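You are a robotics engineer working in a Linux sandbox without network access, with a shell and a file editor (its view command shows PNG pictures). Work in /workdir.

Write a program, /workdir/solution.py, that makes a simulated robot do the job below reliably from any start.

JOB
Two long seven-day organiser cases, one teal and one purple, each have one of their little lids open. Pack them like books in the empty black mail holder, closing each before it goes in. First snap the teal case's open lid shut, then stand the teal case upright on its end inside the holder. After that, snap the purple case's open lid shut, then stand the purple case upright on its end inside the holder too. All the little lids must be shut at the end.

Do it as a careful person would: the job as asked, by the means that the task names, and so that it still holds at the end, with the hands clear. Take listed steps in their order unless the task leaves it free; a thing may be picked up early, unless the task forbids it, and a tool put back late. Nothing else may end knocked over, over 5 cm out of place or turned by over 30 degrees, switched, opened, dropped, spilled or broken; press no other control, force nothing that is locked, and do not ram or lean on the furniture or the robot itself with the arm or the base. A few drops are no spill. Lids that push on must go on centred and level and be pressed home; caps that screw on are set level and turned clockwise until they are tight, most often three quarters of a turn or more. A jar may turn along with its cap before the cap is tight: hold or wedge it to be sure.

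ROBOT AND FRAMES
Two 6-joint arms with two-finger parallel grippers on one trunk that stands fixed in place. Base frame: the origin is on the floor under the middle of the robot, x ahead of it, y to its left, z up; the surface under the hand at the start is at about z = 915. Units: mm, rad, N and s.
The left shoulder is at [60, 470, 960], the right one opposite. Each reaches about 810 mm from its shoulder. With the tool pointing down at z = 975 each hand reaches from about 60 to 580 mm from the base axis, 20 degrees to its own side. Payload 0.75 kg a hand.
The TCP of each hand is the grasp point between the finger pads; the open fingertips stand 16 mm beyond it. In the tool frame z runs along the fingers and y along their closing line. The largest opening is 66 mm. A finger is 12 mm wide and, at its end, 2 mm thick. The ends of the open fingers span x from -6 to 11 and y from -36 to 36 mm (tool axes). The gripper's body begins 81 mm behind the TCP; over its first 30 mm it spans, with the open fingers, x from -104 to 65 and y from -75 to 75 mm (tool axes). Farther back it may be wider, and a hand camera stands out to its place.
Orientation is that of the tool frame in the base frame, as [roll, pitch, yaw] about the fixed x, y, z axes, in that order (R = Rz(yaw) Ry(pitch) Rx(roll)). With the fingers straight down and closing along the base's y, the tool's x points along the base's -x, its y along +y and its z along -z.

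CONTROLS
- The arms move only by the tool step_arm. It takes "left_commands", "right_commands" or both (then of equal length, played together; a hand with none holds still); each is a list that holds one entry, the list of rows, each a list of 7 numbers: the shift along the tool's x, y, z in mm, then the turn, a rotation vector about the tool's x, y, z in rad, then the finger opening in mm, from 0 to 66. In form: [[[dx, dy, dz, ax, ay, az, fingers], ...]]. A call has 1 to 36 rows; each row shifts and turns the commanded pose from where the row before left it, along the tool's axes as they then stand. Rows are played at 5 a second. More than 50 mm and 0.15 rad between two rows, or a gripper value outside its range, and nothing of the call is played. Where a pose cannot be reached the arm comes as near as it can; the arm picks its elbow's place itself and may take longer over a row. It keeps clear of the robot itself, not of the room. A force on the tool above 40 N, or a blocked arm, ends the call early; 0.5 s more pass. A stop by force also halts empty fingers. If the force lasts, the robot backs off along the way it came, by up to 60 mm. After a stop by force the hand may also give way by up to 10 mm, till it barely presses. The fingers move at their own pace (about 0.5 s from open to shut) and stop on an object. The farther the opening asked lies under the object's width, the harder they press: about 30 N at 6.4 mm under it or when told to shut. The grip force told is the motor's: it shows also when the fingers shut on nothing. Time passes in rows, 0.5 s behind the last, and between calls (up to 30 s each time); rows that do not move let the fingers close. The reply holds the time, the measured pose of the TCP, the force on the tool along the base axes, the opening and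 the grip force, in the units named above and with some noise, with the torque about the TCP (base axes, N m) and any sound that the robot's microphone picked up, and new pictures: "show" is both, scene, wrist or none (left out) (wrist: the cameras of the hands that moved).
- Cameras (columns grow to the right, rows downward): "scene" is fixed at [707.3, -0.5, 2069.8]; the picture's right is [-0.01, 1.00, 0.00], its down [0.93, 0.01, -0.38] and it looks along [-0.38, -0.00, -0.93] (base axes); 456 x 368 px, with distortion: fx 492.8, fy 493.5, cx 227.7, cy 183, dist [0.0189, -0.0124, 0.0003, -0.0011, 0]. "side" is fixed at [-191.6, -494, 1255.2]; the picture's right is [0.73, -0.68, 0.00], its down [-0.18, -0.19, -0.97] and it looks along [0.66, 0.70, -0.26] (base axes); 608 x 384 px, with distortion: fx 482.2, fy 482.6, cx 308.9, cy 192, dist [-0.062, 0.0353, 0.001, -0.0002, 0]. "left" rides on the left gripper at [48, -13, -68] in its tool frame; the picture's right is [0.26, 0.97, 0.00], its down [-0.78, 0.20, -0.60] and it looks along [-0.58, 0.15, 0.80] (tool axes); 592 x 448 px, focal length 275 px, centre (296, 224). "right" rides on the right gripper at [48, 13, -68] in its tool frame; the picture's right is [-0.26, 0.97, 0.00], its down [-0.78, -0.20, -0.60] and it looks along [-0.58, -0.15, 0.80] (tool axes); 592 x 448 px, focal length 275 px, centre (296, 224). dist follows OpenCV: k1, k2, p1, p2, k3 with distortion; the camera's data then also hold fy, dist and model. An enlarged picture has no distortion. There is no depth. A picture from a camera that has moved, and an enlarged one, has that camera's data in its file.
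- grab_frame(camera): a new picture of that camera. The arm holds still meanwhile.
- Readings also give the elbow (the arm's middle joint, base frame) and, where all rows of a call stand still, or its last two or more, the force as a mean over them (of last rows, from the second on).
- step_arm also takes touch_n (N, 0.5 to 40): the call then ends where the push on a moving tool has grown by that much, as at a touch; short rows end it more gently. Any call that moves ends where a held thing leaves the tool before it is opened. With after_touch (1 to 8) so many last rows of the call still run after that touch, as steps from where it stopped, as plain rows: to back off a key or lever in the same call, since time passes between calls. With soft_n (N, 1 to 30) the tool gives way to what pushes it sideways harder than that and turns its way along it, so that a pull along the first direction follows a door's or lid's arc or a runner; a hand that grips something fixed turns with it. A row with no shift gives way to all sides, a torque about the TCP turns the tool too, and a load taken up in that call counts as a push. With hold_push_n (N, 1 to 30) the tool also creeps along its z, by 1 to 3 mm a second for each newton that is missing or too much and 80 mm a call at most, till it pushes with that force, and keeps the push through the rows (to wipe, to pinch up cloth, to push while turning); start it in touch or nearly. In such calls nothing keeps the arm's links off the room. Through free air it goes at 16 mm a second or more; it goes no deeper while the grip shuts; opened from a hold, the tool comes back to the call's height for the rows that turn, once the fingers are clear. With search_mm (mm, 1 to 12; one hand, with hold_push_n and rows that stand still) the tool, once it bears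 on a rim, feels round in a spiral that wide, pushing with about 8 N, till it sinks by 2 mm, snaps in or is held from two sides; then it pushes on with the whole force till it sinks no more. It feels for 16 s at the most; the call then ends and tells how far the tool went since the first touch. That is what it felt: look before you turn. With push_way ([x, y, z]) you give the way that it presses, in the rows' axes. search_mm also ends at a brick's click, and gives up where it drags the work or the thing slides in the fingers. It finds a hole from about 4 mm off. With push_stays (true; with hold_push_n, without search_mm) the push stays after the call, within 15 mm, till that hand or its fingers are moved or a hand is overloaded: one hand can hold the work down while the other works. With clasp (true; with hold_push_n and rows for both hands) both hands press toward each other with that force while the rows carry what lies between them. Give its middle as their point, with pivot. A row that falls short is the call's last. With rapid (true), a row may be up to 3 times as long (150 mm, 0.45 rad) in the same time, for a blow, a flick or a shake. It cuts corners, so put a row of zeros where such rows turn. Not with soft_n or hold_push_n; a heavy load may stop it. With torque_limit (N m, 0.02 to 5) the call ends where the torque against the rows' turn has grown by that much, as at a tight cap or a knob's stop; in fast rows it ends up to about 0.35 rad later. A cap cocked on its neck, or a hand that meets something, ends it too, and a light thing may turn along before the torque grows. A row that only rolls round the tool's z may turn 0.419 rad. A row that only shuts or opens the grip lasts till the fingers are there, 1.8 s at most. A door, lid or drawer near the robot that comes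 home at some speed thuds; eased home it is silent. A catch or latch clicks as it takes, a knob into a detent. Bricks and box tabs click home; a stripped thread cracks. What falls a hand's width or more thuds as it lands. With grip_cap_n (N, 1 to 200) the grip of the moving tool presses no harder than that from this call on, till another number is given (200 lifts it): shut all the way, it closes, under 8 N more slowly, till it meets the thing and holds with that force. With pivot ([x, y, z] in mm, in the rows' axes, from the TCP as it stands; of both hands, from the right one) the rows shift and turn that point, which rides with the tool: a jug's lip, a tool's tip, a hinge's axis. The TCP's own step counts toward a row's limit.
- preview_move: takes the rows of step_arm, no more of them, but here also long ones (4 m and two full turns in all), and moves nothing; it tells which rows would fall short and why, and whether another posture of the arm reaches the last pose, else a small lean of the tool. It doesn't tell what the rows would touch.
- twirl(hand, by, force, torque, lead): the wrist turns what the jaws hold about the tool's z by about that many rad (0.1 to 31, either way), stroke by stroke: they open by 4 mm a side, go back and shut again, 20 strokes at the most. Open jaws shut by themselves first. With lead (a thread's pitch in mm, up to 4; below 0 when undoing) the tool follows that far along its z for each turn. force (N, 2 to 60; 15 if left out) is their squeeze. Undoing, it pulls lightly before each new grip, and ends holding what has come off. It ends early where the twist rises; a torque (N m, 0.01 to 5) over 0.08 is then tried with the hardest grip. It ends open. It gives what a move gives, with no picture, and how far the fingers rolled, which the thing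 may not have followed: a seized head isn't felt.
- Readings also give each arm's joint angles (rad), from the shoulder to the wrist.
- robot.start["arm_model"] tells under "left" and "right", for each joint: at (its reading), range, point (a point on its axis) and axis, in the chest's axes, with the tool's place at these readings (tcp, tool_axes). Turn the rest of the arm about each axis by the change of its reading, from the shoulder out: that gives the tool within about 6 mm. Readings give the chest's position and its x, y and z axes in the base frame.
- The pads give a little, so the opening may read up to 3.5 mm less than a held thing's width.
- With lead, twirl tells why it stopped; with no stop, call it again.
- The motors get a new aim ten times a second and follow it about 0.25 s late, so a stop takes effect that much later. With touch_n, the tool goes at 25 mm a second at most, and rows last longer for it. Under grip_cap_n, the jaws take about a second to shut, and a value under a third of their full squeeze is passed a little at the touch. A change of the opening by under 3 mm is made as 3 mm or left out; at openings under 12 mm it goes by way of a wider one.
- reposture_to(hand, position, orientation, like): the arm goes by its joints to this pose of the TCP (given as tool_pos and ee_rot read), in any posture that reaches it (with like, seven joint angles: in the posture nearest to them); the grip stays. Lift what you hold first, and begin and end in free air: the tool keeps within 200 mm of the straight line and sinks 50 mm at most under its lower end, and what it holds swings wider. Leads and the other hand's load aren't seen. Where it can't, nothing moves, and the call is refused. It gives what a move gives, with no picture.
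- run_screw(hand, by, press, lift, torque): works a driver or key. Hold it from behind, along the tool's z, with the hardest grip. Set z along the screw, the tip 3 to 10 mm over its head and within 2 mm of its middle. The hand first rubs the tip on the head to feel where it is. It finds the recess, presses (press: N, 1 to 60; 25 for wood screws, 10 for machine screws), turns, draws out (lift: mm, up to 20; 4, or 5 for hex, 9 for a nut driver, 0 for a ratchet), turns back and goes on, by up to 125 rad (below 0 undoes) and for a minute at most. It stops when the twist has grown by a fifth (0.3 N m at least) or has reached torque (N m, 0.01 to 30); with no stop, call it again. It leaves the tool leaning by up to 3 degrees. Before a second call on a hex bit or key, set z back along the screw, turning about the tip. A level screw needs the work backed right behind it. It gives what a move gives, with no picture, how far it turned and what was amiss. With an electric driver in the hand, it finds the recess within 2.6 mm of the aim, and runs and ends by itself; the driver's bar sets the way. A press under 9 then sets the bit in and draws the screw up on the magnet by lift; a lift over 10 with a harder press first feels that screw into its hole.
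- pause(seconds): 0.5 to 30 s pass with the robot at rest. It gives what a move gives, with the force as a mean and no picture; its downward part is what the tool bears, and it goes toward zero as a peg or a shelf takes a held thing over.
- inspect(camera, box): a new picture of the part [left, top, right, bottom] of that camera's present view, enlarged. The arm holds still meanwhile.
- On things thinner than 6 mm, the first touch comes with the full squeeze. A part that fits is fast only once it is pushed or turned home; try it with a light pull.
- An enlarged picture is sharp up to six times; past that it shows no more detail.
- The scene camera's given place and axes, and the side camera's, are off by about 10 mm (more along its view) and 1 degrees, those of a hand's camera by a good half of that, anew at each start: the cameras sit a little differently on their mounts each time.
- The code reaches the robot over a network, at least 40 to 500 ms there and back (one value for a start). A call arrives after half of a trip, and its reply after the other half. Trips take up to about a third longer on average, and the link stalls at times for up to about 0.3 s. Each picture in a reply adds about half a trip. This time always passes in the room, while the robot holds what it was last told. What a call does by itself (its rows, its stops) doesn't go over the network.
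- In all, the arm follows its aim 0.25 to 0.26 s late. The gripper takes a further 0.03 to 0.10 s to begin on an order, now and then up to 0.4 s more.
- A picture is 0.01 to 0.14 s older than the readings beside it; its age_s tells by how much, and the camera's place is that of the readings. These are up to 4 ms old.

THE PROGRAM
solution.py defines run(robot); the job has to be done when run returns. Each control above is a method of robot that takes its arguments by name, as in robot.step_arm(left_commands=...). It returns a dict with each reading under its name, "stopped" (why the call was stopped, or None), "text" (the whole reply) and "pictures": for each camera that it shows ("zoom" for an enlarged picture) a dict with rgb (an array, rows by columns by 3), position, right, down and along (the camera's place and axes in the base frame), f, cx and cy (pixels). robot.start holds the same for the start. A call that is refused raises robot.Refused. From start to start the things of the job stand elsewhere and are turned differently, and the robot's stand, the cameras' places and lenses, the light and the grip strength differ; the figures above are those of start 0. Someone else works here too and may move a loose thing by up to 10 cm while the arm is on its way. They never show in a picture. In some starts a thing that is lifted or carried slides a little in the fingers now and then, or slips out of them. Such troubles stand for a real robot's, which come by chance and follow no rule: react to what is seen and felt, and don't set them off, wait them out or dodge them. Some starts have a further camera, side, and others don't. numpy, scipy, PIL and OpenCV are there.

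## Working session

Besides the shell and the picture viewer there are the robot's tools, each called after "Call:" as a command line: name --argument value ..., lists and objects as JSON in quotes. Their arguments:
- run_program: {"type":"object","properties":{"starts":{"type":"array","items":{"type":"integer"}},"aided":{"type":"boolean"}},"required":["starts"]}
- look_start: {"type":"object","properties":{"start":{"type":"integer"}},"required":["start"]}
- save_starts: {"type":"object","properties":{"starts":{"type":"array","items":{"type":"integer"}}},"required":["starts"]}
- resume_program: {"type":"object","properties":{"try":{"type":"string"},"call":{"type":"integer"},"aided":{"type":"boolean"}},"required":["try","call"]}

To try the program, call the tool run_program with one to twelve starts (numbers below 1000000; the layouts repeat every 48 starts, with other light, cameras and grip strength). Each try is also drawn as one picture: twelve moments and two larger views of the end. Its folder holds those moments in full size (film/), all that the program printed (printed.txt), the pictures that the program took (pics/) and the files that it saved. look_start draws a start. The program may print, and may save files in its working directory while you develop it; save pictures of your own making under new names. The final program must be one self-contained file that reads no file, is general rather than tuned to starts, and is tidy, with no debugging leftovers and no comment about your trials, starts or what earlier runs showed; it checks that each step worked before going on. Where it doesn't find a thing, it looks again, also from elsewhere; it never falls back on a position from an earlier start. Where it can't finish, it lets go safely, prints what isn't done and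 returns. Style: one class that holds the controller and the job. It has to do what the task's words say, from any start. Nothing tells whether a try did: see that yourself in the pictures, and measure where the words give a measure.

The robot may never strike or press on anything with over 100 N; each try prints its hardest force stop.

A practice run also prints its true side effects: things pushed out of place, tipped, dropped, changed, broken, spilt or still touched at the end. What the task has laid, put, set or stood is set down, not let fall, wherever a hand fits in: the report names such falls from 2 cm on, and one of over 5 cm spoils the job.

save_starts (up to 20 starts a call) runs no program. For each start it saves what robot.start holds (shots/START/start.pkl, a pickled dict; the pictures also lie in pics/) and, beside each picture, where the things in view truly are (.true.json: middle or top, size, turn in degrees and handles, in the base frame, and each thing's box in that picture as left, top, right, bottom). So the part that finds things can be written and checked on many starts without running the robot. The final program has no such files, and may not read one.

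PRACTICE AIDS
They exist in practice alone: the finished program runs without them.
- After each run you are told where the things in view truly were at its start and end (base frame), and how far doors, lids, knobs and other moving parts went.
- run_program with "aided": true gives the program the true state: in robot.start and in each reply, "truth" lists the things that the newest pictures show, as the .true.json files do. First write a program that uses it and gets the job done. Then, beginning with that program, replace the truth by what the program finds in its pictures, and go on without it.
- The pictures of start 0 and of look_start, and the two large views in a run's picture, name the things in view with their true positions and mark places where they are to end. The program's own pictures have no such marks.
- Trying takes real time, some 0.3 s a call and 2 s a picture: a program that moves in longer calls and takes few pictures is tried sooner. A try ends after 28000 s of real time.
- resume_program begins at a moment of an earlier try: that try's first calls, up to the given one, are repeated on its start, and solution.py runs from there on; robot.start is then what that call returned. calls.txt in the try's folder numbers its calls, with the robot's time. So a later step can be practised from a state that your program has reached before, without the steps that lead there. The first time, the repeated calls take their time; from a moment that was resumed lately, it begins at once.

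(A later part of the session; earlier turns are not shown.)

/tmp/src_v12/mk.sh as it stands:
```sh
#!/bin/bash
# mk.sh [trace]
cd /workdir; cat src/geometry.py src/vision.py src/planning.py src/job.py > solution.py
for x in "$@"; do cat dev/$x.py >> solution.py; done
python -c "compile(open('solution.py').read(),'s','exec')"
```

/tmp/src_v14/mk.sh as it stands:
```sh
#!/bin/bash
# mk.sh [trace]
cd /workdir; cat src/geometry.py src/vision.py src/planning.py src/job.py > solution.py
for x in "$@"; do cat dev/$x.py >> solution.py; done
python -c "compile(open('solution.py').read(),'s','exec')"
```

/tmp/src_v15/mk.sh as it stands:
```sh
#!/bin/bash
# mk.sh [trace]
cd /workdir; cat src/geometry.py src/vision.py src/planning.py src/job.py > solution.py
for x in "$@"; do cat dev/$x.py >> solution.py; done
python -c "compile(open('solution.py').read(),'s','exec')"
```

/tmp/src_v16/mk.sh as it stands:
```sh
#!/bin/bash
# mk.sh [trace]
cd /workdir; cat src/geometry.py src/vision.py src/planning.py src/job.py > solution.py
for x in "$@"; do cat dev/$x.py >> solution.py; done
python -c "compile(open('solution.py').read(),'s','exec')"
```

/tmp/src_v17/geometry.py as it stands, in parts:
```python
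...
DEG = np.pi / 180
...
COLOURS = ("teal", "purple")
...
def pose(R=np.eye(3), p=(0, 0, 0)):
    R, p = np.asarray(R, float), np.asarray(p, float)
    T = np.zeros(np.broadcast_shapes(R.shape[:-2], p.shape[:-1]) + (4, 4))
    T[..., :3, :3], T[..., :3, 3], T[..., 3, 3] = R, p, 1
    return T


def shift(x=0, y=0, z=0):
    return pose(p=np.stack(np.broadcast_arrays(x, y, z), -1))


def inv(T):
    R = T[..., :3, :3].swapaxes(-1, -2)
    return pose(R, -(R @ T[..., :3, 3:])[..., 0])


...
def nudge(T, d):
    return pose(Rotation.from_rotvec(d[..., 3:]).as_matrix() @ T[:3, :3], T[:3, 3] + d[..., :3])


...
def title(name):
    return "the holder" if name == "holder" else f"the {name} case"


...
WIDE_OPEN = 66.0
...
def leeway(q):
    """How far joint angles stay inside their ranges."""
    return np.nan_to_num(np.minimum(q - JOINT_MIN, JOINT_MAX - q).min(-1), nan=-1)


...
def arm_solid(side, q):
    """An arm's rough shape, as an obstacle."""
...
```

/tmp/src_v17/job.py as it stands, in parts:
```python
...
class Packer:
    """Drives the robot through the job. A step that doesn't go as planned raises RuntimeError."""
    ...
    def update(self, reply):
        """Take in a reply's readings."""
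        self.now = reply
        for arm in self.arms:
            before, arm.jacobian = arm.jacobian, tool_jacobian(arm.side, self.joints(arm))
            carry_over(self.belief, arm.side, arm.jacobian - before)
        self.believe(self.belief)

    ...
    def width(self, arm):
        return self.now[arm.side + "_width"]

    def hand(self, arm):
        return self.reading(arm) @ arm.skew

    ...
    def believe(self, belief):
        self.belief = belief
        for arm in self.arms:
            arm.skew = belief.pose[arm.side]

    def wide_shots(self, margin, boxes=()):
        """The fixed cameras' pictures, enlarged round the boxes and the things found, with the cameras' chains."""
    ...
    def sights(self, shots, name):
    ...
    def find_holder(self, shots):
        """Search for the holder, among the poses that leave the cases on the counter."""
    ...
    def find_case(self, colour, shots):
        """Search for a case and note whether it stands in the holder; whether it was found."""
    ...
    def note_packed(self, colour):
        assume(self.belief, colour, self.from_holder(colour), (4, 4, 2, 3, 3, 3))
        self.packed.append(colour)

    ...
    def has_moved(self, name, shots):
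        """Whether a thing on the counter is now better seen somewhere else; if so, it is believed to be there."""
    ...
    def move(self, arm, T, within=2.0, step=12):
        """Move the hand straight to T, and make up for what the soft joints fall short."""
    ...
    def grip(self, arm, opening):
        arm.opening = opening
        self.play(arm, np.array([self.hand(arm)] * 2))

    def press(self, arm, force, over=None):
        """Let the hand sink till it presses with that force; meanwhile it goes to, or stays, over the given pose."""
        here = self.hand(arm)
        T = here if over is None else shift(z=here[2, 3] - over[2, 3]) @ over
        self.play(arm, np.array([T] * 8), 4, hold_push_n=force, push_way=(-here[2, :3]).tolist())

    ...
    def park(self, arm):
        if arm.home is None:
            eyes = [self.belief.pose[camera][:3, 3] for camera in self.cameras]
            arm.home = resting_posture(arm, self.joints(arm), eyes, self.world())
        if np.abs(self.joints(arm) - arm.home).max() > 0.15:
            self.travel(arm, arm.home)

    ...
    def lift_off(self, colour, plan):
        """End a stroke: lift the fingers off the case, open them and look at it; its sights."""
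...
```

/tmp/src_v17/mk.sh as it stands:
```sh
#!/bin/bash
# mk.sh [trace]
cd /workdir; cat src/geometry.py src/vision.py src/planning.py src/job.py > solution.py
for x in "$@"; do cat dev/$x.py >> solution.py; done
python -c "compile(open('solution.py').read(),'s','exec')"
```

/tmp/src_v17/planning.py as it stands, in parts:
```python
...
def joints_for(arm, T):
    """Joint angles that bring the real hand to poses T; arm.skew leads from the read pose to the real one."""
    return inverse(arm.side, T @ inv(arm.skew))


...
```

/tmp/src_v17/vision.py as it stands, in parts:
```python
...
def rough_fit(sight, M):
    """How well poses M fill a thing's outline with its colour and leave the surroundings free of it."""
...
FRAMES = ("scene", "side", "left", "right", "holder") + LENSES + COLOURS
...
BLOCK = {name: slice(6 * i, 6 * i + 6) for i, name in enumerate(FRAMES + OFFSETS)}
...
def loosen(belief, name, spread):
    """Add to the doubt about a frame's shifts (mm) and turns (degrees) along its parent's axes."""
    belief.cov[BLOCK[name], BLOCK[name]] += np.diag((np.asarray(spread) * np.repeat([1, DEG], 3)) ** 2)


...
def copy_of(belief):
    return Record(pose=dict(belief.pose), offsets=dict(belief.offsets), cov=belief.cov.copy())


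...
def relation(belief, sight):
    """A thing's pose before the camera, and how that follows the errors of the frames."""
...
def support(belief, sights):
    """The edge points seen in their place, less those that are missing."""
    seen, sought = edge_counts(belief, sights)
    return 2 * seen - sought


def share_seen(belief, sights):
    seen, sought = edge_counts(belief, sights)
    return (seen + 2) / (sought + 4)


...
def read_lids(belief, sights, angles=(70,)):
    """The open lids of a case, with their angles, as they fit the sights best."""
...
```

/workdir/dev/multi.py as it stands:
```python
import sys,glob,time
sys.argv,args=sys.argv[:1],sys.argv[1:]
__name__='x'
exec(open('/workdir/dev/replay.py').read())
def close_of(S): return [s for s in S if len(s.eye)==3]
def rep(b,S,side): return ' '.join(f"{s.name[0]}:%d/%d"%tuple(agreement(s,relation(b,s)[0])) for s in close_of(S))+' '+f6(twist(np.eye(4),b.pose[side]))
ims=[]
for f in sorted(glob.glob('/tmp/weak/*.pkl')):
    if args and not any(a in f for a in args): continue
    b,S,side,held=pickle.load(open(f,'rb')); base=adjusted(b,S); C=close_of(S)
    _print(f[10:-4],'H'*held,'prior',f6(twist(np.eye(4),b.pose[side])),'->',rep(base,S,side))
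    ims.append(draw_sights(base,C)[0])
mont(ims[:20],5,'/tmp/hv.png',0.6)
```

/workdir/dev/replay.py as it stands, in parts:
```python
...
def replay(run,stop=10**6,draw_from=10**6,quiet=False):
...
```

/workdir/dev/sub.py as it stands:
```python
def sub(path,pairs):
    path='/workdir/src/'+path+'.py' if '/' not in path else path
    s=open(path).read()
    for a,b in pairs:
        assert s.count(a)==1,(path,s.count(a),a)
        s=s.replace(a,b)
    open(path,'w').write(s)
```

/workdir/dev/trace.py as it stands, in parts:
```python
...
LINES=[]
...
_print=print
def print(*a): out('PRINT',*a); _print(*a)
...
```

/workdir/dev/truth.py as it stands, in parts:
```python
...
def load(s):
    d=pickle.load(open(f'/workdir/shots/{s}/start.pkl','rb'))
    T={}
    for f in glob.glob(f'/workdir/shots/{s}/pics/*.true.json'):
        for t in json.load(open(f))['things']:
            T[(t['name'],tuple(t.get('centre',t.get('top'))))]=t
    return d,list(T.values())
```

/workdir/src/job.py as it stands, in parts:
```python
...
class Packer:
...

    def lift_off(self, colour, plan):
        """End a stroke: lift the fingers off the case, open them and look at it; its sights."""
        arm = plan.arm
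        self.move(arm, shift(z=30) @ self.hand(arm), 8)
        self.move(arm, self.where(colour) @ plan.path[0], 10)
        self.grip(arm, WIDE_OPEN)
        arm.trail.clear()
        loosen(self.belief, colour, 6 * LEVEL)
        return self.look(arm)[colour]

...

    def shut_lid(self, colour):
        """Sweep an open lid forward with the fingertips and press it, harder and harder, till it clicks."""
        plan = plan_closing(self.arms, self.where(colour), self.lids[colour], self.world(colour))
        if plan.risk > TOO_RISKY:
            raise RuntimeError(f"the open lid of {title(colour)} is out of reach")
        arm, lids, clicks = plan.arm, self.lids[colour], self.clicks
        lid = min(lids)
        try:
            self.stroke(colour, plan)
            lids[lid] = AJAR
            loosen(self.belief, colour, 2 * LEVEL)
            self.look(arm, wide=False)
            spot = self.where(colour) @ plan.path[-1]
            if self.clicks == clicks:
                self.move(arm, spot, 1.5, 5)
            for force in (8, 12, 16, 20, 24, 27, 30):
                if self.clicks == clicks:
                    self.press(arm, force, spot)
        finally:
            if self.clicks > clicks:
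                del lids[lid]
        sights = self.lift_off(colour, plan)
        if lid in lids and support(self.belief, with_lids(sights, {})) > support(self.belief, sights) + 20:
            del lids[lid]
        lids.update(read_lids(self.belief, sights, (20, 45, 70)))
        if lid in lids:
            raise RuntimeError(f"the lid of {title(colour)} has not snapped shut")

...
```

View /tmp/hv.png

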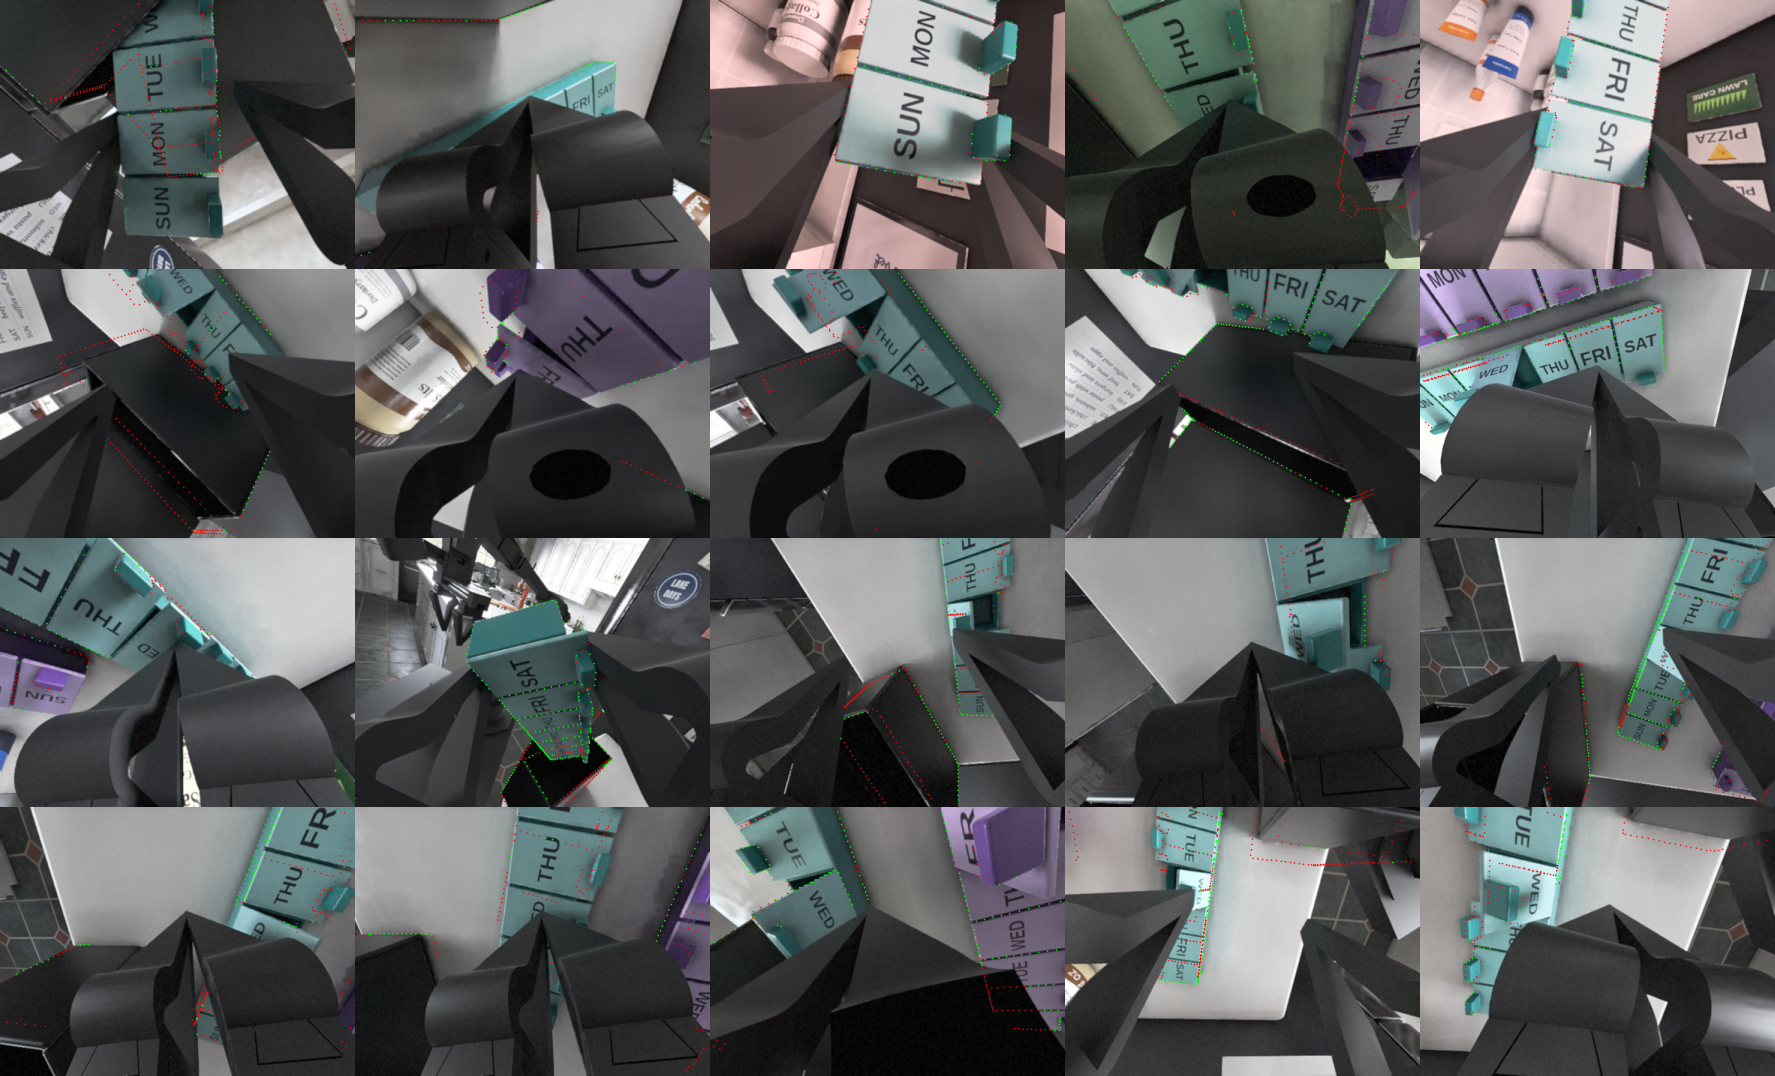

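```bash
cd /workdir; export OMP_NUM_THREADS=1 OPENBLAS_NUM_THREADS=1; python - <<'E'
import sys; sys.path.insert(0,'dev')
from sub import sub
sub('vision',[
('''def adjusted(belief, sights):
    """The belief that fits both the old one and the sights."""
    new, prior, offset = copy_of(belief), np.linalg.inv(belief.cov), np.zeros(len(belief.cov))
    rough = [sight for sight in sights if sight.name in COLOURS]
    for reach in [None] * bool(rough) + [14, 8, 5, 3]:
''','''def rough_errors(belief, sights, count):
    """Distinct errors of the frames, among those that the belief allows, that best fit one camera's sights."""
    relations, rng = [relation(belief, sight) for sight in sights], np.random.default_rng(0)
    J = relations[0][1]
    basis = np.linalg.solve(np.linalg.cholesky(J @ belief.cov @ J.T), J @ belief.cov)

    def fit(draws):
        fits = [rough_fit(sight, nudge(M, draws @ basis @ J.T)) for sight, (M, J) in zip(sights, relations)]
        return sum(fits) - 0.002 * (draws ** 2).sum(1)

    draws = rng.normal(0, 1.3, (6000, 6))
    scores = fit(draws)
    for _ in range(count):
        best = draws[scores.argmax()]
        scores[np.linalg.norm(draws - best, axis=1) < 1.5] = -np.inf
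        for scale in (0.3, 0.12):
            near = best + rng.normal(0, scale, (150, 6))
            best = near[fit(near).argmax()]
        yield best @ basis


def corrected(belief, errors):
    return {name: nudge(belief.pose[name], errors[BLOCK[name]]) for name in FRAMES}


def adjusted(belief, sights, start=None):
    """The belief that fits both the old one and the sights; the search may start from given errors of the frames."""
    new, prior = copy_of(belief), np.linalg.inv(belief.cov)
    offset = np.zeros(len(prior)) if start is None else start
    new.pose, rough = corrected(belief, offset), [sight for sight in sights if sight.name in COLOURS and start is None]
    for reach in [None] * bool(rough) + [14, 8, 5, 3]:
'''),
('''            new.pose = {name: nudge(belief.pose[name], offset[BLOCK[name]]) for name in FRAMES}
''','''            new.pose = corrected(belief, offset)
'''),
])
E
python - <<'E'
s=open('/workdir/dev/multi.py').read()
s=s.replace("    ims.append(draw","""    t=time.time(); R=[(adjusted(b,C,e),e) for e in rough_errors(b,C,12)]; sc=[support(x,C) for x,_ in R]; new=adjusted(b,S,R[int(np.argmax(sc))][1])
    _print('     ',int(support(base,C)),np.array(sc,int),f'{time.time()-t:.1f}s',rep(new,S,side)); base=new
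    ims.append(draw""")
open('/workdir/dev/multi.py','w').write(s)
E
timeout 500 python -W ignore dev/multi.py 302_111 306 337 339 342 347 345
```

```text
016_start302_111  prior (4 3 -2|-0.3 1.3 -2.4) -> h:10/102 t:28/168 p:0/0 (-0 2 -8|0.8 0.0 -3.9)
      -194 [ -70 -110 -141 -142 -112 -110 -141 -133 -118 -110 -107 -122] 2.5s h:67/105 t:30/157 p:0/0 (5 1 -5|-0.1 0.6 -3.4)
016_start306_57  prior (4 4 -3|2.1 -1.5 -2.0) -> h:0/10 t:44/63 p:14/127 (4 1 -1|4.3 -1.3 -1.6)
      -84 [-88 -92 -92 -85 -88 -92 -92 -92 -92 -93 -92 -90] 2.7s h:0/10 t:44/64 p:14/127 (4 1 -1|4.3 -1.3 -1.6)
017_start337_21  prior (0 0 0|0.0 0.0 0.0) -> h:18/166 t:20/108 p:0/0 (1 15 13|-1.6 -0.5 0.9)
      -198 [171 168 158 170 174 175  96 175 173 -91 168 174] 3.3s h:118/158 t:90/115 p:0/0 (12 6 -0|-0.6 -1.2 -0.5)
017_start337_241  prior (14 -3 3|-0.1 0.7 -0.6) -> h:3/14 t:0/0 p:30/72 (15 -3 3|-0.8 0.7 -0.2)
      -20 [-25 -25 -25 -25 -25 -25 -25 -25 -25 -25 -22 -25] 2.7s h:3/13 t:0/0 p:29/72 (15 -2 3|-0.9 0.8 -0.1)
017_start337_27  prior (0 0 0|0.0 0.0 0.0) -> h:0/35 t:40/105 p:0/0 (18 -1 -12|0.7 2.1 -1.3)
      -60 [ -80  -76  -66   92   96   98 -114  -71  -83  -59  -62  -46] 2.8s h:35/41 t:86/107 p:0/0 (12 6 -0|-0.8 -0.6 -0.6)
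017_start337_45  prior (14 -8 -10|1.0 1.3 -1.3) -> h:92/152 t:67/103 p:0/0 (14 -5 -2|-1.5 -0.0 -1.3)
      63 [-62 -34 -83 146 140 166 -64 151 -70 -78 146 147] 3.4s h:120/160 t:58/109 p:0/0 (17 -3 -1|-1.1 -1.3 -1.1)
017_start339_60  prior (2 3 -4|-2.1 1.4 1.8) -> h:0/0 t:34/79 p:12/37 (2 3 -4|-2.2 1.2 1.8)
      -24 [-23 -30 -22 -24 -20 -27 -20 -28 -26 -20 -29 -22] 2.9s h:0/0 t:36/79 p:13/37 (2 3 -4|-2.2 1.2 1.8)
017_start342_26  prior (0 0 0|0.0 0.0 0.0) -> h:38/125 t:39/103 p:0/0 (8 -9 -24|2.0 3.1 -0.4)
      -74 [ 135  -72  137  135  135  135  -67  135  137  135  135 -110] 2.4s h:82/110 t:91/101 p:0/0 (-2 -6 -6|2.5 0.8 0.4)
017_start342_32  prior (8 -11 -23|2.0 3.1 -0.6) -> h:1/14 t:13/60 p:0/0 (8 -12 -22|2.2 3.0 0.0)
      -46 [-63 -53 -63 -52 -53 -51 -48 -64 -51   1 -45 -59] 2.1s h:12/22 t:28/59 p:0/0 (9 -7 -22|1.3 3.5 -0.7)
017_start342_49  prior (11 -4 -24|0.7 4.1 -0.4) -> h:24/52 t:180/297 p:7/30 (5 -8 -17|1.4 5.1 0.1)
      43 [ 49  12  27  29  44  51  47 -19   0  27  41  -3] 3.5s h:16/52 t:175/288 p:8/30 (6 -8 -18|1.4 5.1 0.3)
017_start342_56  prior (6 -9 -17|1.4 5.1 0.0) -> h:11/23 t:74/164 p:0/8 (5 -10 -17|0.7 5.0 -0.4)
      -25 [-22 -18 -22 -26 -16 -23 -12 -21 -15 -23 -22 -15] 3.4s h:10/22 t:75/162 p:0/0 (5 -10 -16|1.0 4.8 -0.2)
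017_start342_63  prior (7 -11 -14|0.6 5.0 -0.6) -> h:16/25 t:8/74 p:17/45 (8 -12 -14|0.9 5.0 -0.9)
      -62 [-51 -61 -65 -54 -57 -53 -63 -63 -56 -60 -49 -52] 3.5s h:19/24 t:10/73 p:17/44 (7 -12 -12|0.3 5.0 -1.6)
017_start345_27  prior (-7 -3 -4|1.3 -1.9 -0.3) -> h:6/11 t:74/91 p:66/116 (-7 -3 -4|1.6 -2.3 -0.2)
      74 [74 74 75 74 73 74 71 74 74 73 74 73] 3.0s h:6/10 t:74/91 p:66/116 (-7 -3 -4|1.5 -2.2 -0.2)
017_start347_27  prior (0 0 0|0.0 0.0 0.0) -> h:4/104 t:89/246 p:0/9 (20 -1 -17|-1.2 -2.1 2.2)
      -173 [ -84  -71   64  -70  -81   60  130   60 -125 -143   59   62] 3.2s h:16/47 t:204/237 p:0/0 (4 -3 -2|-3.8 -1.2 1.3)
017_start347_32  prior (8 -2 -10|-1.6 -0.4 2.1) -> h:0/32 t:68/162 p:0/0 (7 1 -8|-1.7 0.4 1.7)
      -58 [-71 -71 -71 -76 -71 -71 -69 -70 -74 -71 -71 -69] 2.5s h:0/32 t:58/153 p:0/0 (9 1 -9|-1.8 -0.5 3.2)
```

```bash
cd /workdir; export OMP_NUM_THREADS=1 OPENBLAS_NUM_THREADS=1; sed -i 's/    t=time.time(); R=/    b=copy_of(b); loosen(b,side,(6,6,6,1.5,1.5,1.5)); t=time.time(); R=/' dev/multi.py; timeout 500 python -W ignore dev/multi.py | grep -v "^0" | cut -c1-170 | paste - <(ls /tmp/weak)
```

```text
      -194 [ -90 -106 -135 -127  -85  -98 -184 -172  -85  -93 -119 -100] 3.4s h:72/104 t:19/176 p:0/0 (5 2 -7|0.9 2.2 -3.4)	016_start302_111.pkl
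      19 [22 22 24 25 18 19 22 19 24 22 19 22] 2.9s h:26/42 t:21/21 p:2/10 (-3 8 -1|-0.7 -1.1 -2.5)	016_start302_29.pkl
      -10 [-12 -12 -12 -12  -8  -8  -4 -12  -4  -4 -12 -12] 2.9s h:0/0 t:51/110 p:0/0 (-5 3 -1|-2.5 -1.2 -0.4)	016_start305_108.pkl
      -84 [-109 -140  -93  -86 -109 -117 -125 -126  -94 -102  -89 -110] 3.1s h:0/11 t:46/62 p:11/127 (5 1 -0|5.1 -1.2 -1.6)	016_start306_57.pkl
      -5 [ 2  4  2  4  2  4 -2  2 -2 -2  0  4] 2.7s h:0/0 t:65/132 p:0/0 (-3 -0 0|-0.7 0.3 0.7)	016_start314_77.pkl
      -198 [ 107   48  169  173  169  173  167 -205  -82  101  174 -107] 2.6s h:121/158 t:92/116 p:0/0 (14 5 0|-0.6 -1.3 -0.5)	017_start337_21.pkl
      -20 [-67 -72 -66 -48 -81 -46 -17 -59 -64 -81 -65 -80] 2.6s h:2/13 t:0/0 p:32/72 (16 -2 2|-1.4 0.9 -0.3)	017_start337_241.pkl
      -60 [-63 -79  89  92 -50  90 -84  90 -55 -79 -53 -61] 2.2s h:36/41 t:84/109 p:0/0 (13 5 -0|-1.0 -1.0 -0.7)	017_start337_27.pkl
      63 [133 157 157  32 142 161 -66 -63 125 161  61 -69] 3.7s h:113/158 t:96/102 p:0/0 (14 -3 0|-1.0 -0.8 -1.0)	017_start337_45.pkl
      -14 [  29  115    1  150  158 -222   28  -21    4   21  147  109] 2.3s h:0/0 t:178/237 p:76/113 (2 -2 -2|1.4 -0.4 5.9)	017_start338_31.pkl
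      -24 [-29 -19 -26 -40 -26 -24 -44 -23 -31 -22 -24 -24] 2.1s h:0/0 t:33/77 p:14/37 (3 3 -4|-2.2 1.0 1.7)	017_start339_60.pkl
      110 [130 128 128 132 128 128 120 117 128 146 132 128] 3.3s h:40/95 t:173/223 p:0/0 (-1 1 -1|-0.5 -0.9 0.3)	017_start341_145.pkl
      -74 [-71 135 135 135 135 135 135 137 135 135 -82 -73] 3.0s h:82/110 t:91/101 p:0/0 (-2 -5 -6|2.5 0.8 0.5)	017_start342_26.pkl
      -46 [  1 -29 -27  -8 -45  -8   2  -8   2 -28 -47 -27] 2.5s h:12/20 t:28/58 p:0/0 (9 -5 -22|1.1 3.2 -0.7)	017_start342_32.pkl
      43 [72 70 66 72 72 56 72 59 70 62 74 59] 3.1s h:20/51 t:187/297 p:8/30 (3 -8 -17|1.0 5.2 -0.1)	017_start342_49.pkl
      -25 [-60 -33  -3  66 -59 -34   3 -64 -71  68 -71 -40] 2.4s h:20/21 t:106/163 p:0/0 (1 -7 -7|2.0 3.0 0.8)	017_start342_56.pkl
      -62 [-39 -54 -46 -54 -55 -60 -40 -66 -64 -56 -59 -51] 2.1s h:18/22 t:10/76 p:26/49 (5 -14 -10|-1.4 4.3 -1.9)	017_start342_63.pkl
      74 [-168 -140  -13  -65 -109   12   20 -136   71   74   72 -137] 2.4s h:6/11 t:72/90 p:67/117 (-7 -2 -4|1.9 -2.6 -0.1)	017_start345_27.pkl
      -173 [ -55  -77 -191  -83   15    9 -115   58   56  -22   63  136] 3.3s h:17/47 t:193/239 p:0/0 (3 -5 -2|-4.3 -1.0 1.1)	017_start347_27.pkl
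      -58 [ 110  100  -30  -73 -115  -76  108  -94 -108  -76  103   96] 3.3s h:16/25 t:129/155 p:0/0 (1 1 -0|-1.1 -1.2 2.6)	017_start347_32.pkl
```

View /tmp/hv.png

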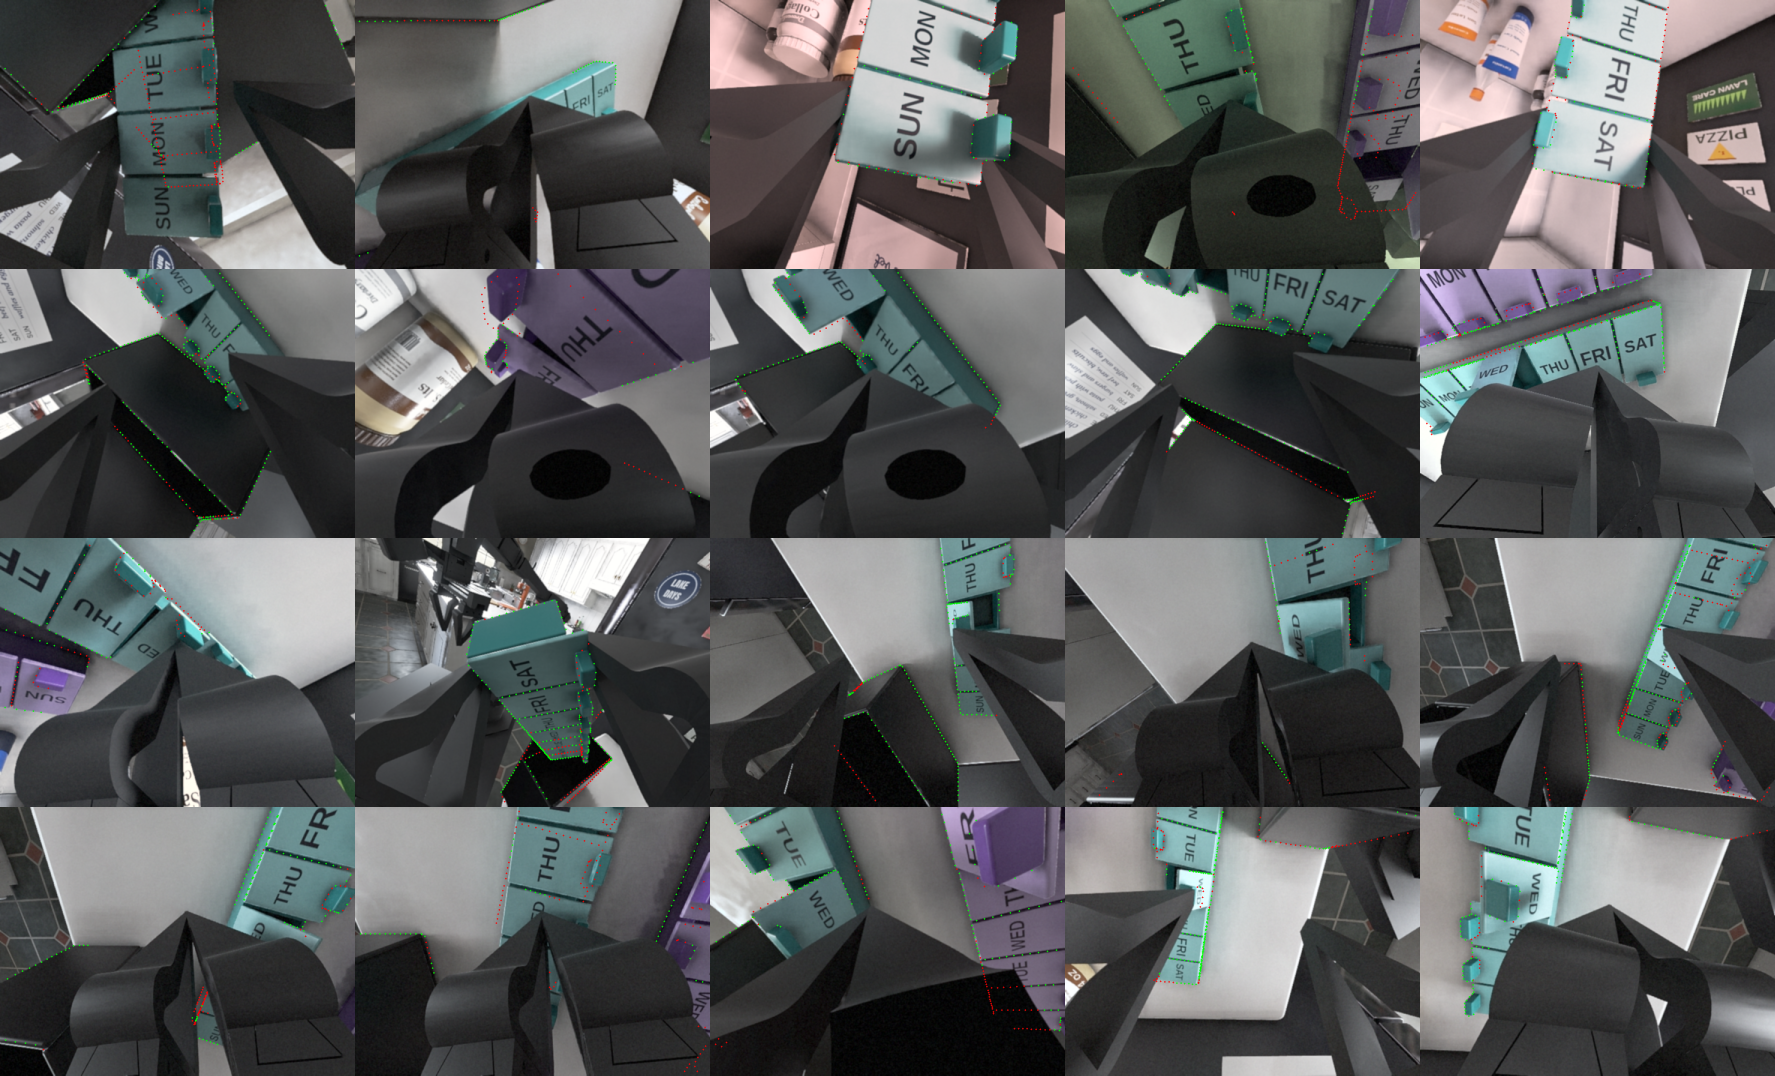

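```bash
cd /workdir; export OMP_NUM_THREADS=1 OPENBLAS_NUM_THREADS=1; grep -h "found teal\|found purple" runs/01[4-7]*/trace.txt | sed -E 's/.*found (teal|purple) #([0-9]+) (True|False) [^{]*(\{[^}]*\}).*/\1 \4 \2/' | awk '{k=$NF<5?"first":"later"; $NF=""; print k,$0}' | sort | uniq -c
python - <<'E'
import sys; sys.path.insert(0,'dev')
from sub import sub
sub('vision',[
('''    relations, rng = [relation(belief, sight) for sight in sights], np.random.default_rng(0)
    J = relations[0][1]
    basis = np.linalg.solve(np.linalg.cholesky(J @ belief.cov @ J.T), J @ belief.cov)
''','''    relations, rng = [relation(belief, sight) for sight in sights], np.random.default_rng(0)
    scene = relation(belief, Record(eye=sights[0].eye, thing=["holder"]))[1]
    basis = np.linalg.solve(np.linalg.cholesky(scene @ belief.cov @ scene.T), scene @ belief.cov)
'''),
('''def with_lids(sights, lids):''','''def realigned(belief, side, sights, close):
    """Like adjusted, after a wide search for the pose of the hand whose camera has the 'close' sights."""
    doubtful = copy_of(belief)
    loosen(doubtful, side, (6, 6, 6, 1.5, 1.5, 1.5))
    start = max(rough_errors(doubtful, close, 14), key=lambda errors: support(adjusted(doubtful, close, errors), close))
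    return adjusted(doubtful, sights, start)


def with_lids(sights, lids):'''),
])
sub('job',[
('''        sound = [sight for sight in sights if share_seen(belief, [sight]) > 0.25]
        self.believe(belief if len(sound) == len(sights) else adjusted(self.belief, sound + fingers))
''','''        nearby = [seen[name][-1] for name in self.found]
        if share_seen(belief, nearby) < 0.7:
            other = realigned(self.belief, arm.side, sights + fingers, nearby)
            if support(other, sights) > support(belief, sights) + 40:
                self.believe(other)
                return seen
        sound = [sight for sight in sights if share_seen(belief, [sight]) > 0.25]
        self.believe(belief if len(sound) == len(sights) else adjusted(self.belief, sound + fingers))
'''),
])
E
cat > dev/ajar.py <<'E'
# ajar.py RUN...: support(ajar)-support(shut) at the looks of shut_lid
import sys
sys.argv,args=sys.argv[:1],sys.argv[1:]
__name__='x'
exec(open('/workdir/dev/replay.py').read())
_look=Packer.look
def look(s,arm,wide=True):
    r=_look(s,arm,wide); f=sys._getframe(1); name=f.f_code.co_name
    if name in('shut_lid','lift_off','take') and not s.held:
        c=f.f_locals['colour']; i=3 if c=='teal' else 5; S=r[c]
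        clicked=sum('click' in str(x[2].get('heard')) for x in s.robot.r.log[:s.robot.n])>(c=='purple')
        if clicked or name=='shut_lid':
            v=[support(s.belief,with_lids(S[-1:],{i:a*DEG})) for a in(0,4.5,9)]
            OUT.append(f"{name[0]}{'S' if clicked else 'A'}:{v[1]-v[0]:+.0f},{v[2]-v[0]:+.0f}")
    return r
Packer.look=look
for RUN in args:
    OUT=[]; LINES.clear()
    try: replay(RUN,90,quiet=True)
    except Exception as e: _print(RUN,'error',e)
    _print(RUN,*OUT,flush=True)
E
ls runs | grep '^01[67]_' | xargs -P2 -n2 timeout 500 python -W ignore dev/ajar.py 2>&1 | grep -v setback
```

```text
      1 first purple {5: 70, 1: 70} 
     38 first purple {5: 70} 
     39 first teal {3: 70} 
      7 later purple {5: 70, 1: 4} 
     90 later purple {5: 70} 
     58 later purple {} 
     47 later teal {3: 70} 
    140 later teal {} 
Still running in the background as job /tmp/bash_jobs.1000/77ef19f151d4 (pid 9356).
```

```bash
tail -n +9 /tmp/bash_jobs.1000/77ef19f151d4/stdout
```

```text
016_start301 sA:+14,+4 lS:-14,-16 tS:+0,+0 tS:+0,+0
016_start305 sA:+13,+5 lS:-24,-17 tS:+0,+0 tS:+0,+0
016_start302 sA:-6,-21 lS:-8,-9 tS:+5,+6 tS:+5,+11
016_start306 sA:+2,-7 lS:-11,-19 tS:-14,-18 tS:-22,-32
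016_start308 sA:+20,+22 lS:+2,+3 tS:-12,-23 tS:-14,-19
016_start315 sA:+11,+8 lS:-7,-11 tS:+0,+0 tS:+0,+0
016_start314 sA:+2,+0 lS:-3,-14 tS:+0,+0 tS:+0,+0
016_start326 sA:+19,+23 lS:+0,+3 tS:-10,-23 tS:-18,-45
016_start325 sA:+4,+7 tS:+0,+0 tS:+0,+0
017_start336 sA:+2,+11 lS:-7,-9 tS:-3,-13 tS:-2,-19
016_start327 sA:-1,+1 lS:-9,-13 tS:-9,-25 tS:+1,-30
017_start337 sA:+0,+0
017_start338 sA:+8,+15 lS:-16,-19 tS:-9,-7 tS:-8,-18
017_start341 sA:+4,-1
017_start339 sA:+14,+18 lS:-13,-13 sS:+3,-6
017_start342 sA:+0,-7 lS:-5,-9
017_start344 sA:+11,-4 lS:-11,-9 tS:-5,-8 tS:-6,-8
017_start346 sA:+12,+28 lS:+5,-3 tS:-11,-20 tS:-15,-22
017_start345 sA:+6,+9 lS:-6,-9 tS:+0,+0 tS:+0,+0
017_start347 sA:-8,-8 lS:-10,-20 sS:-7,-8 lS:-8,-17
```

```bash
cd /workdir; python - <<'E'
import pickle,glob,numpy as np
rows=[]
for f in sorted(glob.glob('/workdir/runs/01[4-7]_*/log.pkl')):
    s,log=pickle.load(open(f,'rb')); R=[]
    for m,kw,r in log:
        if m!='step_arm' or 'hold_push_n' in kw: continue
        side='left' if 'left_commands' in kw else 'right'
        R.append((r[side+'_joint angles'][3],np.linalg.norm(r[side+'_ft_force']),bool(r['stopped'])))
    R=np.array(R); rows.append(R); low=R[R[:,0]<0.72]
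    if len(low): print(f.split('/')[-2][4:],f"n{len(low)} min{low[:,0].min():.2f} F{low[:,1].max():.0f} s{low[:,2].sum():.0f}",end=' | ')
R=np.vstack(rows); print()
for a,b in zip([0,.55,.6,.65,.7,.75,.8,.9,1.1],[.55,.6,.65,.7,.75,.8,.9,1.1,3]):
    X=R[(R[:,0]>=a)&(R[:,0]<b)]
    if len(X): print(a,b,len(X),'F50/95/max',np.percentile(X[:,1],[50,95,100]).round(),'stops',X[:,2].sum())
E
```

```text
start171 n6 min0.57 F35 s0 | start49 n11 min0.66 F35 s0 | start51 n7 min0.61 F29 s0 | start55 n13 min0.64 F36 s0 | start56 n1 min0.69 F11 s0 | start60 n17 min0.65 F37 s1 | start64 n17 min0.56 F33 s0 | start81 n17 min0.61 F38 s0 | start242 n7 min0.68 F30 s0 | start250 n12 min0.59 F33 s0 | start263 n5 min0.63 F20 s0 | start264 n20 min0.52 F35 s0 | start267 n4 min0.61 F31 s0 | start268 n7 min0.47 F36 s0 | start277 n8 min0.52 F38 s0 | start301 n10 min0.48 F38 s0 | start315 n10 min0.37 F35 s0 | start326 n3 min0.59 F31 s0 | start327 n16 min0.48 F37 s0 | start336 n4 min0.63 F37 s0 | start337 n9 min0.55 F37 s0 | start341 n21 min0.21 F37 s3 | start342 n11 min0.42 F39 s0 | start345 n6 min0.61 F35 s0 | start346 n7 min0.54 F34 s0 | start347 n25 min0.24 F36 s1 | 
0 0.55 28 F50/95/max [19. 38. 38.] stops 0.0
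0.55 0.6 25 F50/95/max [30. 35. 38.] stops 0.0
0.6 0.65 46 F50/95/max [28. 37. 38.] stops 2.0
0.65 0.7 127 F50/95/max [20. 37. 39.] stops 3.0
0.7 0.75 164 F50/95/max [24. 35. 37.] stops 0.0
0.75 0.8 229 F50/95/max [24. 33. 37.] stops 0.0
0.8 0.9 600 F50/95/max [22. 32. 37.] stops 1.0
0.9 1.1 1101 F50/95/max [17. 30. 35.] stops 2.0
1.1 3 4308 F50/95/max [12. 23. 32.] stops 3.0
```

```bash
cd /workdir; python - <<'E'
import sys; sys.path.insert(0,'dev')
from sub import sub
sub('geometry',[
("from itertools import product\n","from contextlib import suppress\nfrom itertools import product\n"),
("""MOST_STEPS, MOST_SETBACKS = 60, 14
MOST_REPEATS = 5     # of the same setback in a row
""","""MOST_STEPS = 70
MOST_SETBACKS, MOST_REPEATS = 12, 6     # since the last lid was shut or case packed; repeats are alike and in a row
"""),
])
sub('job',[
("""        self.setbacks = []
        self.clicks = 0
""","""        self.setbacks = []     # since the last lid was shut or case packed
        self.silent = []       # the lids that were pressed as hard as can be without a click, once for each time
        self.clicks = 0
"""),
("""        for colour in COLOURS:
            self.find_case(colour, shots)
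        try:
""","""        for colour in COLOURS:
            self.find_case(colour, shots)
        try:
"""),
("""        if self.arms[0].avoid:
            self.has_moved("holder", shots)
        else:
            self.find_holder(shots)
""","""        if self.arms[0].avoid:
            self.has_moved("holder", shots)
        else:
            self.find_holder(shots)
            self.lids = {name: {} for name in self.lids}      # the first look was too rough to go by
"""),
("""        trail, shut = np.array(arm.trail[::-1]), self.width(arm) < 15
        try:
            if shut:
                self.move(arm, shift(z=55) @ self.hand(arm), 15)
""","""        trail, shut = np.array(arm.trail[::-1]), self.width(arm) < 15
        lifts = shift(z=np.array([55, 40, 25, 15])) @ self.hand(arm)
        try:
            if shut:
                self.move(arm, lifts[np.minimum(leeway(joints_for(arm, lifts)), 0).argmax()], 12)
"""),
("""        for arm in self.arms:
            self.park(arm)
        shots = self.wide_shots(50""","""        for arm in self.arms:
            self.park(arm)
            if arm.opening < WIDE_OPEN:
                self.grip(arm, WIDE_OPEN)
        shots = self.wide_shots(50"""),
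("""            for force in (8, 12, 16, 20, 24, 27, 30):
                if self.clicks == clicks:
                    self.press(arm, force, spot)
        finally:
            if self.clicks > clicks:
                del lids[lid]
        sights = self.lift_off(colour, plan)
        if lid in lids and support(self.belief, with_lids(sights, {})) > support(self.belief, sights) + 20:
            del lids[lid]
        lids.update(read_lids(self.belief, sights, (20, 45, 70)))
        if lid in lids:
            raise RuntimeError(f"the lid of {title(colour)} has not snapped shut")
""","""            with suppress(RuntimeError):      # the robot's force limit may end the pressing
                for force in (8, 12, 16, 20, 24, 27, 30):
                    if self.clicks == clicks:
                        self.press(arm, force, spot)
        finally:
            if self.clicks > clicks:
                del lids[lid]
        sights = self.lift_off(colour, plan)
        if lid in lids:      # the more often it is pressed in vain, the likelier it is that it is home already
            shut = with_lids(sights, {i: angle for i, angle in lids.items() if i != lid})
            if support(self.belief, shut) - support(self.belief, sights) > 20 - 15 * self.silent.count((colour, lid)):
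                del lids[lid]
            self.silent.append((colour, lid))
        lids.update(read_lids(self.belief, sights, (20, 45, 70)))
        if lid in lids:
            raise RuntimeError(f"the lid of {title(colour)} has not snapped shut")
        self.setbacks.clear()
"""),
("""        self.note_packed(colour)
        self.look(arm)
        self.unsure = True
""","""        self.note_packed(colour)
        self.setbacks.clear()
        self.look(arm)
        self.unsure = True
"""),
])
E
src/mk.sh trace; export OMP_NUM_THREADS=1 OPENBLAS_NUM_THREADS=1; (timeout 280 python -W ignore dev/replay.py 017_start342 66 | cut -c1-170 | grep -v "lens\|press" > /tmp/a.txt &  timeout 280 python -W ignore dev/replay.py 017_start338 50 | cut -c1-170 | grep -v "lens\|press" > /tmp/b.txt; wait); cat /tmp/a.txt /tmp/b.txt
```

```text
survey  #0 t=0
  found teal #2 True (495 -125 915|-0.0 0.0 -17.3) {3: 70}  256/347,206/250 
  found purple #2 True (434 -237 915|-0.0 0.1 169.3) {5: 70}  204/281,266/313 
  found holder #4 None (375 22 915|0.0 -0.0 -0.5) {}  90/131,240/256 
  found holder #15 None (374 20 915|0.1 -0.1 0.1) {}  119/164,112/130 
  found teal #15 True (492 -126 915|-0.1 0.0 -17.4) {3: 70}  302/347,224/252 
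  found purple #15 True (432 -238 915|0.0 0.1 169.3) {5: 70}  218/257,288/308 
shut_lid teal #15 t=25
  stroke 0s right risk 1.7 z[ 0.3  0.2 -0.9] x[ 1.  -0.1  0.2] at [ -1.9 -19.9  53. ] 
   look #26 h:113/156,217/232,82/110 t:38/57,185/203,91/101 p:69/115,151/159,0/0 skew(-2 -5 -6|2.5 0.8 0.5)
   look #32 h:15/28 t:39/50 p:0/0 skew(-3 -5 -6|2.6 1.2 0.5)
   look #47 h:36/46 t:241/291 p:20/29 skew(0 -5 -6|2.3 2.1 0.9)
survey  #0 t=0
  found teal #2 True (442 209 915|-0.1 0.1 -133.8) {3: 70}  215/299,166/288 
  found purple #2 True (446 112 915|-0.1 -0.2 -134.6) {5: 70, 1: 70}  161/272,178/223 
  found holder #4 None (255 279 914|0.2 0.2 44.8) {}  188/215,105/110 
  found holder #16 None (256 279 915|0.1 0.2 44.8) {}  174/233,98/131 
  found teal #16 True (445 212 915|0.1 0.0 -133.8) {3: 70}  258/291,140/160 
  found purple #16 True (450 117 915|-0.1 -0.1 -135.1) {5: 70}  241/272,256/277 
drag teal #16 t=27
  stroke 0s left risk 0.0 z[ 0.  0. -1.] x[0.5 0.9 0. ] at [66.5  1.3 53. ] [-59.6  -6.5  -0. ]
   look #27 h:132/172,114/136,60/84 t:74/83,150/173,167/204 p:131/147,255/284,73/93 skew(3 -2 -2|1.3 -1.2 5.6)
   look #31 h:0/0 t:182/236 p:67/103 skew(3 -1 -2|1.4 -0.8 5.9)
   look #45 h:104/159,95/106,92/125 t:65/73,284/305,193/200 p:159/177,259/284,6/10 skew(4 -4 -1|1.4 -1.0 5.7)
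shut_lid teal #45 t=97
  stroke 0s left risk 0.7 z[ 0.  0. -1.] x[-0.5  0.9  0. ] at [  1.5 -17.6  53. ] 
   look #52 h:128/177,113/131,81/100 t:140/158,284/305,275/303 p:117/134,258/284,107/129 skew(4 1 -1|1.8 0.7 5.7)
```

```bash
cd /workdir; python - <<'E'
import sys; sys.path.insert(0,'dev')
from sub import sub
sub('job',[
("""        if self.arms[0].avoid:
            self.has_moved("holder", shots)
        else:
            self.find_holder(shots)
            self.lids = {name: {} for name in self.lids}      # the first look was too rough to go by
        for arm in self.arms:
            arm.avoid = arm_solid(self.other(arm).side, self.other(arm).home)
""","""        if self.surveyed:
            self.has_moved("holder", shots)
        else:
            self.find_holder(shots)
            self.lids = {name: {} for name in self.lids}      # the first look was too rough to go by
            for arm in self.arms:
                arm.avoid = arm_solid(self.other(arm).side, self.other(arm).home)
            self.surveyed = True
"""),
("""        self.unsure = True     # whether""","""        self.surveyed = False  # whether the work has been seen with both arms out of the way
        self.unsure = True     # whether"""),
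])
E
src/mk.sh trace; rm -rf /tmp/src_v18; cp -r src /tmp/src_v18; export OMP_NUM_THREADS=1 OPENBLAS_NUM_THREADS=1; timeout 400 dev/mockall.sh 0 12 18 24; timeout 100 python -W ignore dev/replay.py 017_start347 30 | cut -c1-170 | tail -3
```

```text
0 2 t=184 cpu 25 travel 5 0.2r 1.2r 0.3r 0.5r {} 
12 2 t=280 cpu 56 travel 15 1.9l 8.1lM 6.0rM 4.2r 0.8l 3.2r {'case-holder': (4, 142)} 
18 2 t=194 cpu 21 travel 5 0.8r 1.0r 0.1r 0.7r {} 
24 2 t=323 cpu 61 travel 22 0.0lD 2.9l 8.7lM 5.3rM 2.4r 0.1r 1.7r {} 
  stroke 0s left risk 0.2 z[-0.3  0.  -1. ] x[-1.   0.   0.3] at [  1.9 -15.   53.1] 
   lens #27 [-5.5 -3.9 -1.3] [63, 94, 69]
   look #27 h:154/196,193/247,17/47 t:229/247,209/255,194/239 p:281/337,236/279,0/0 skew(3 -5 -2|-4.4 -1.0 1.1)
```

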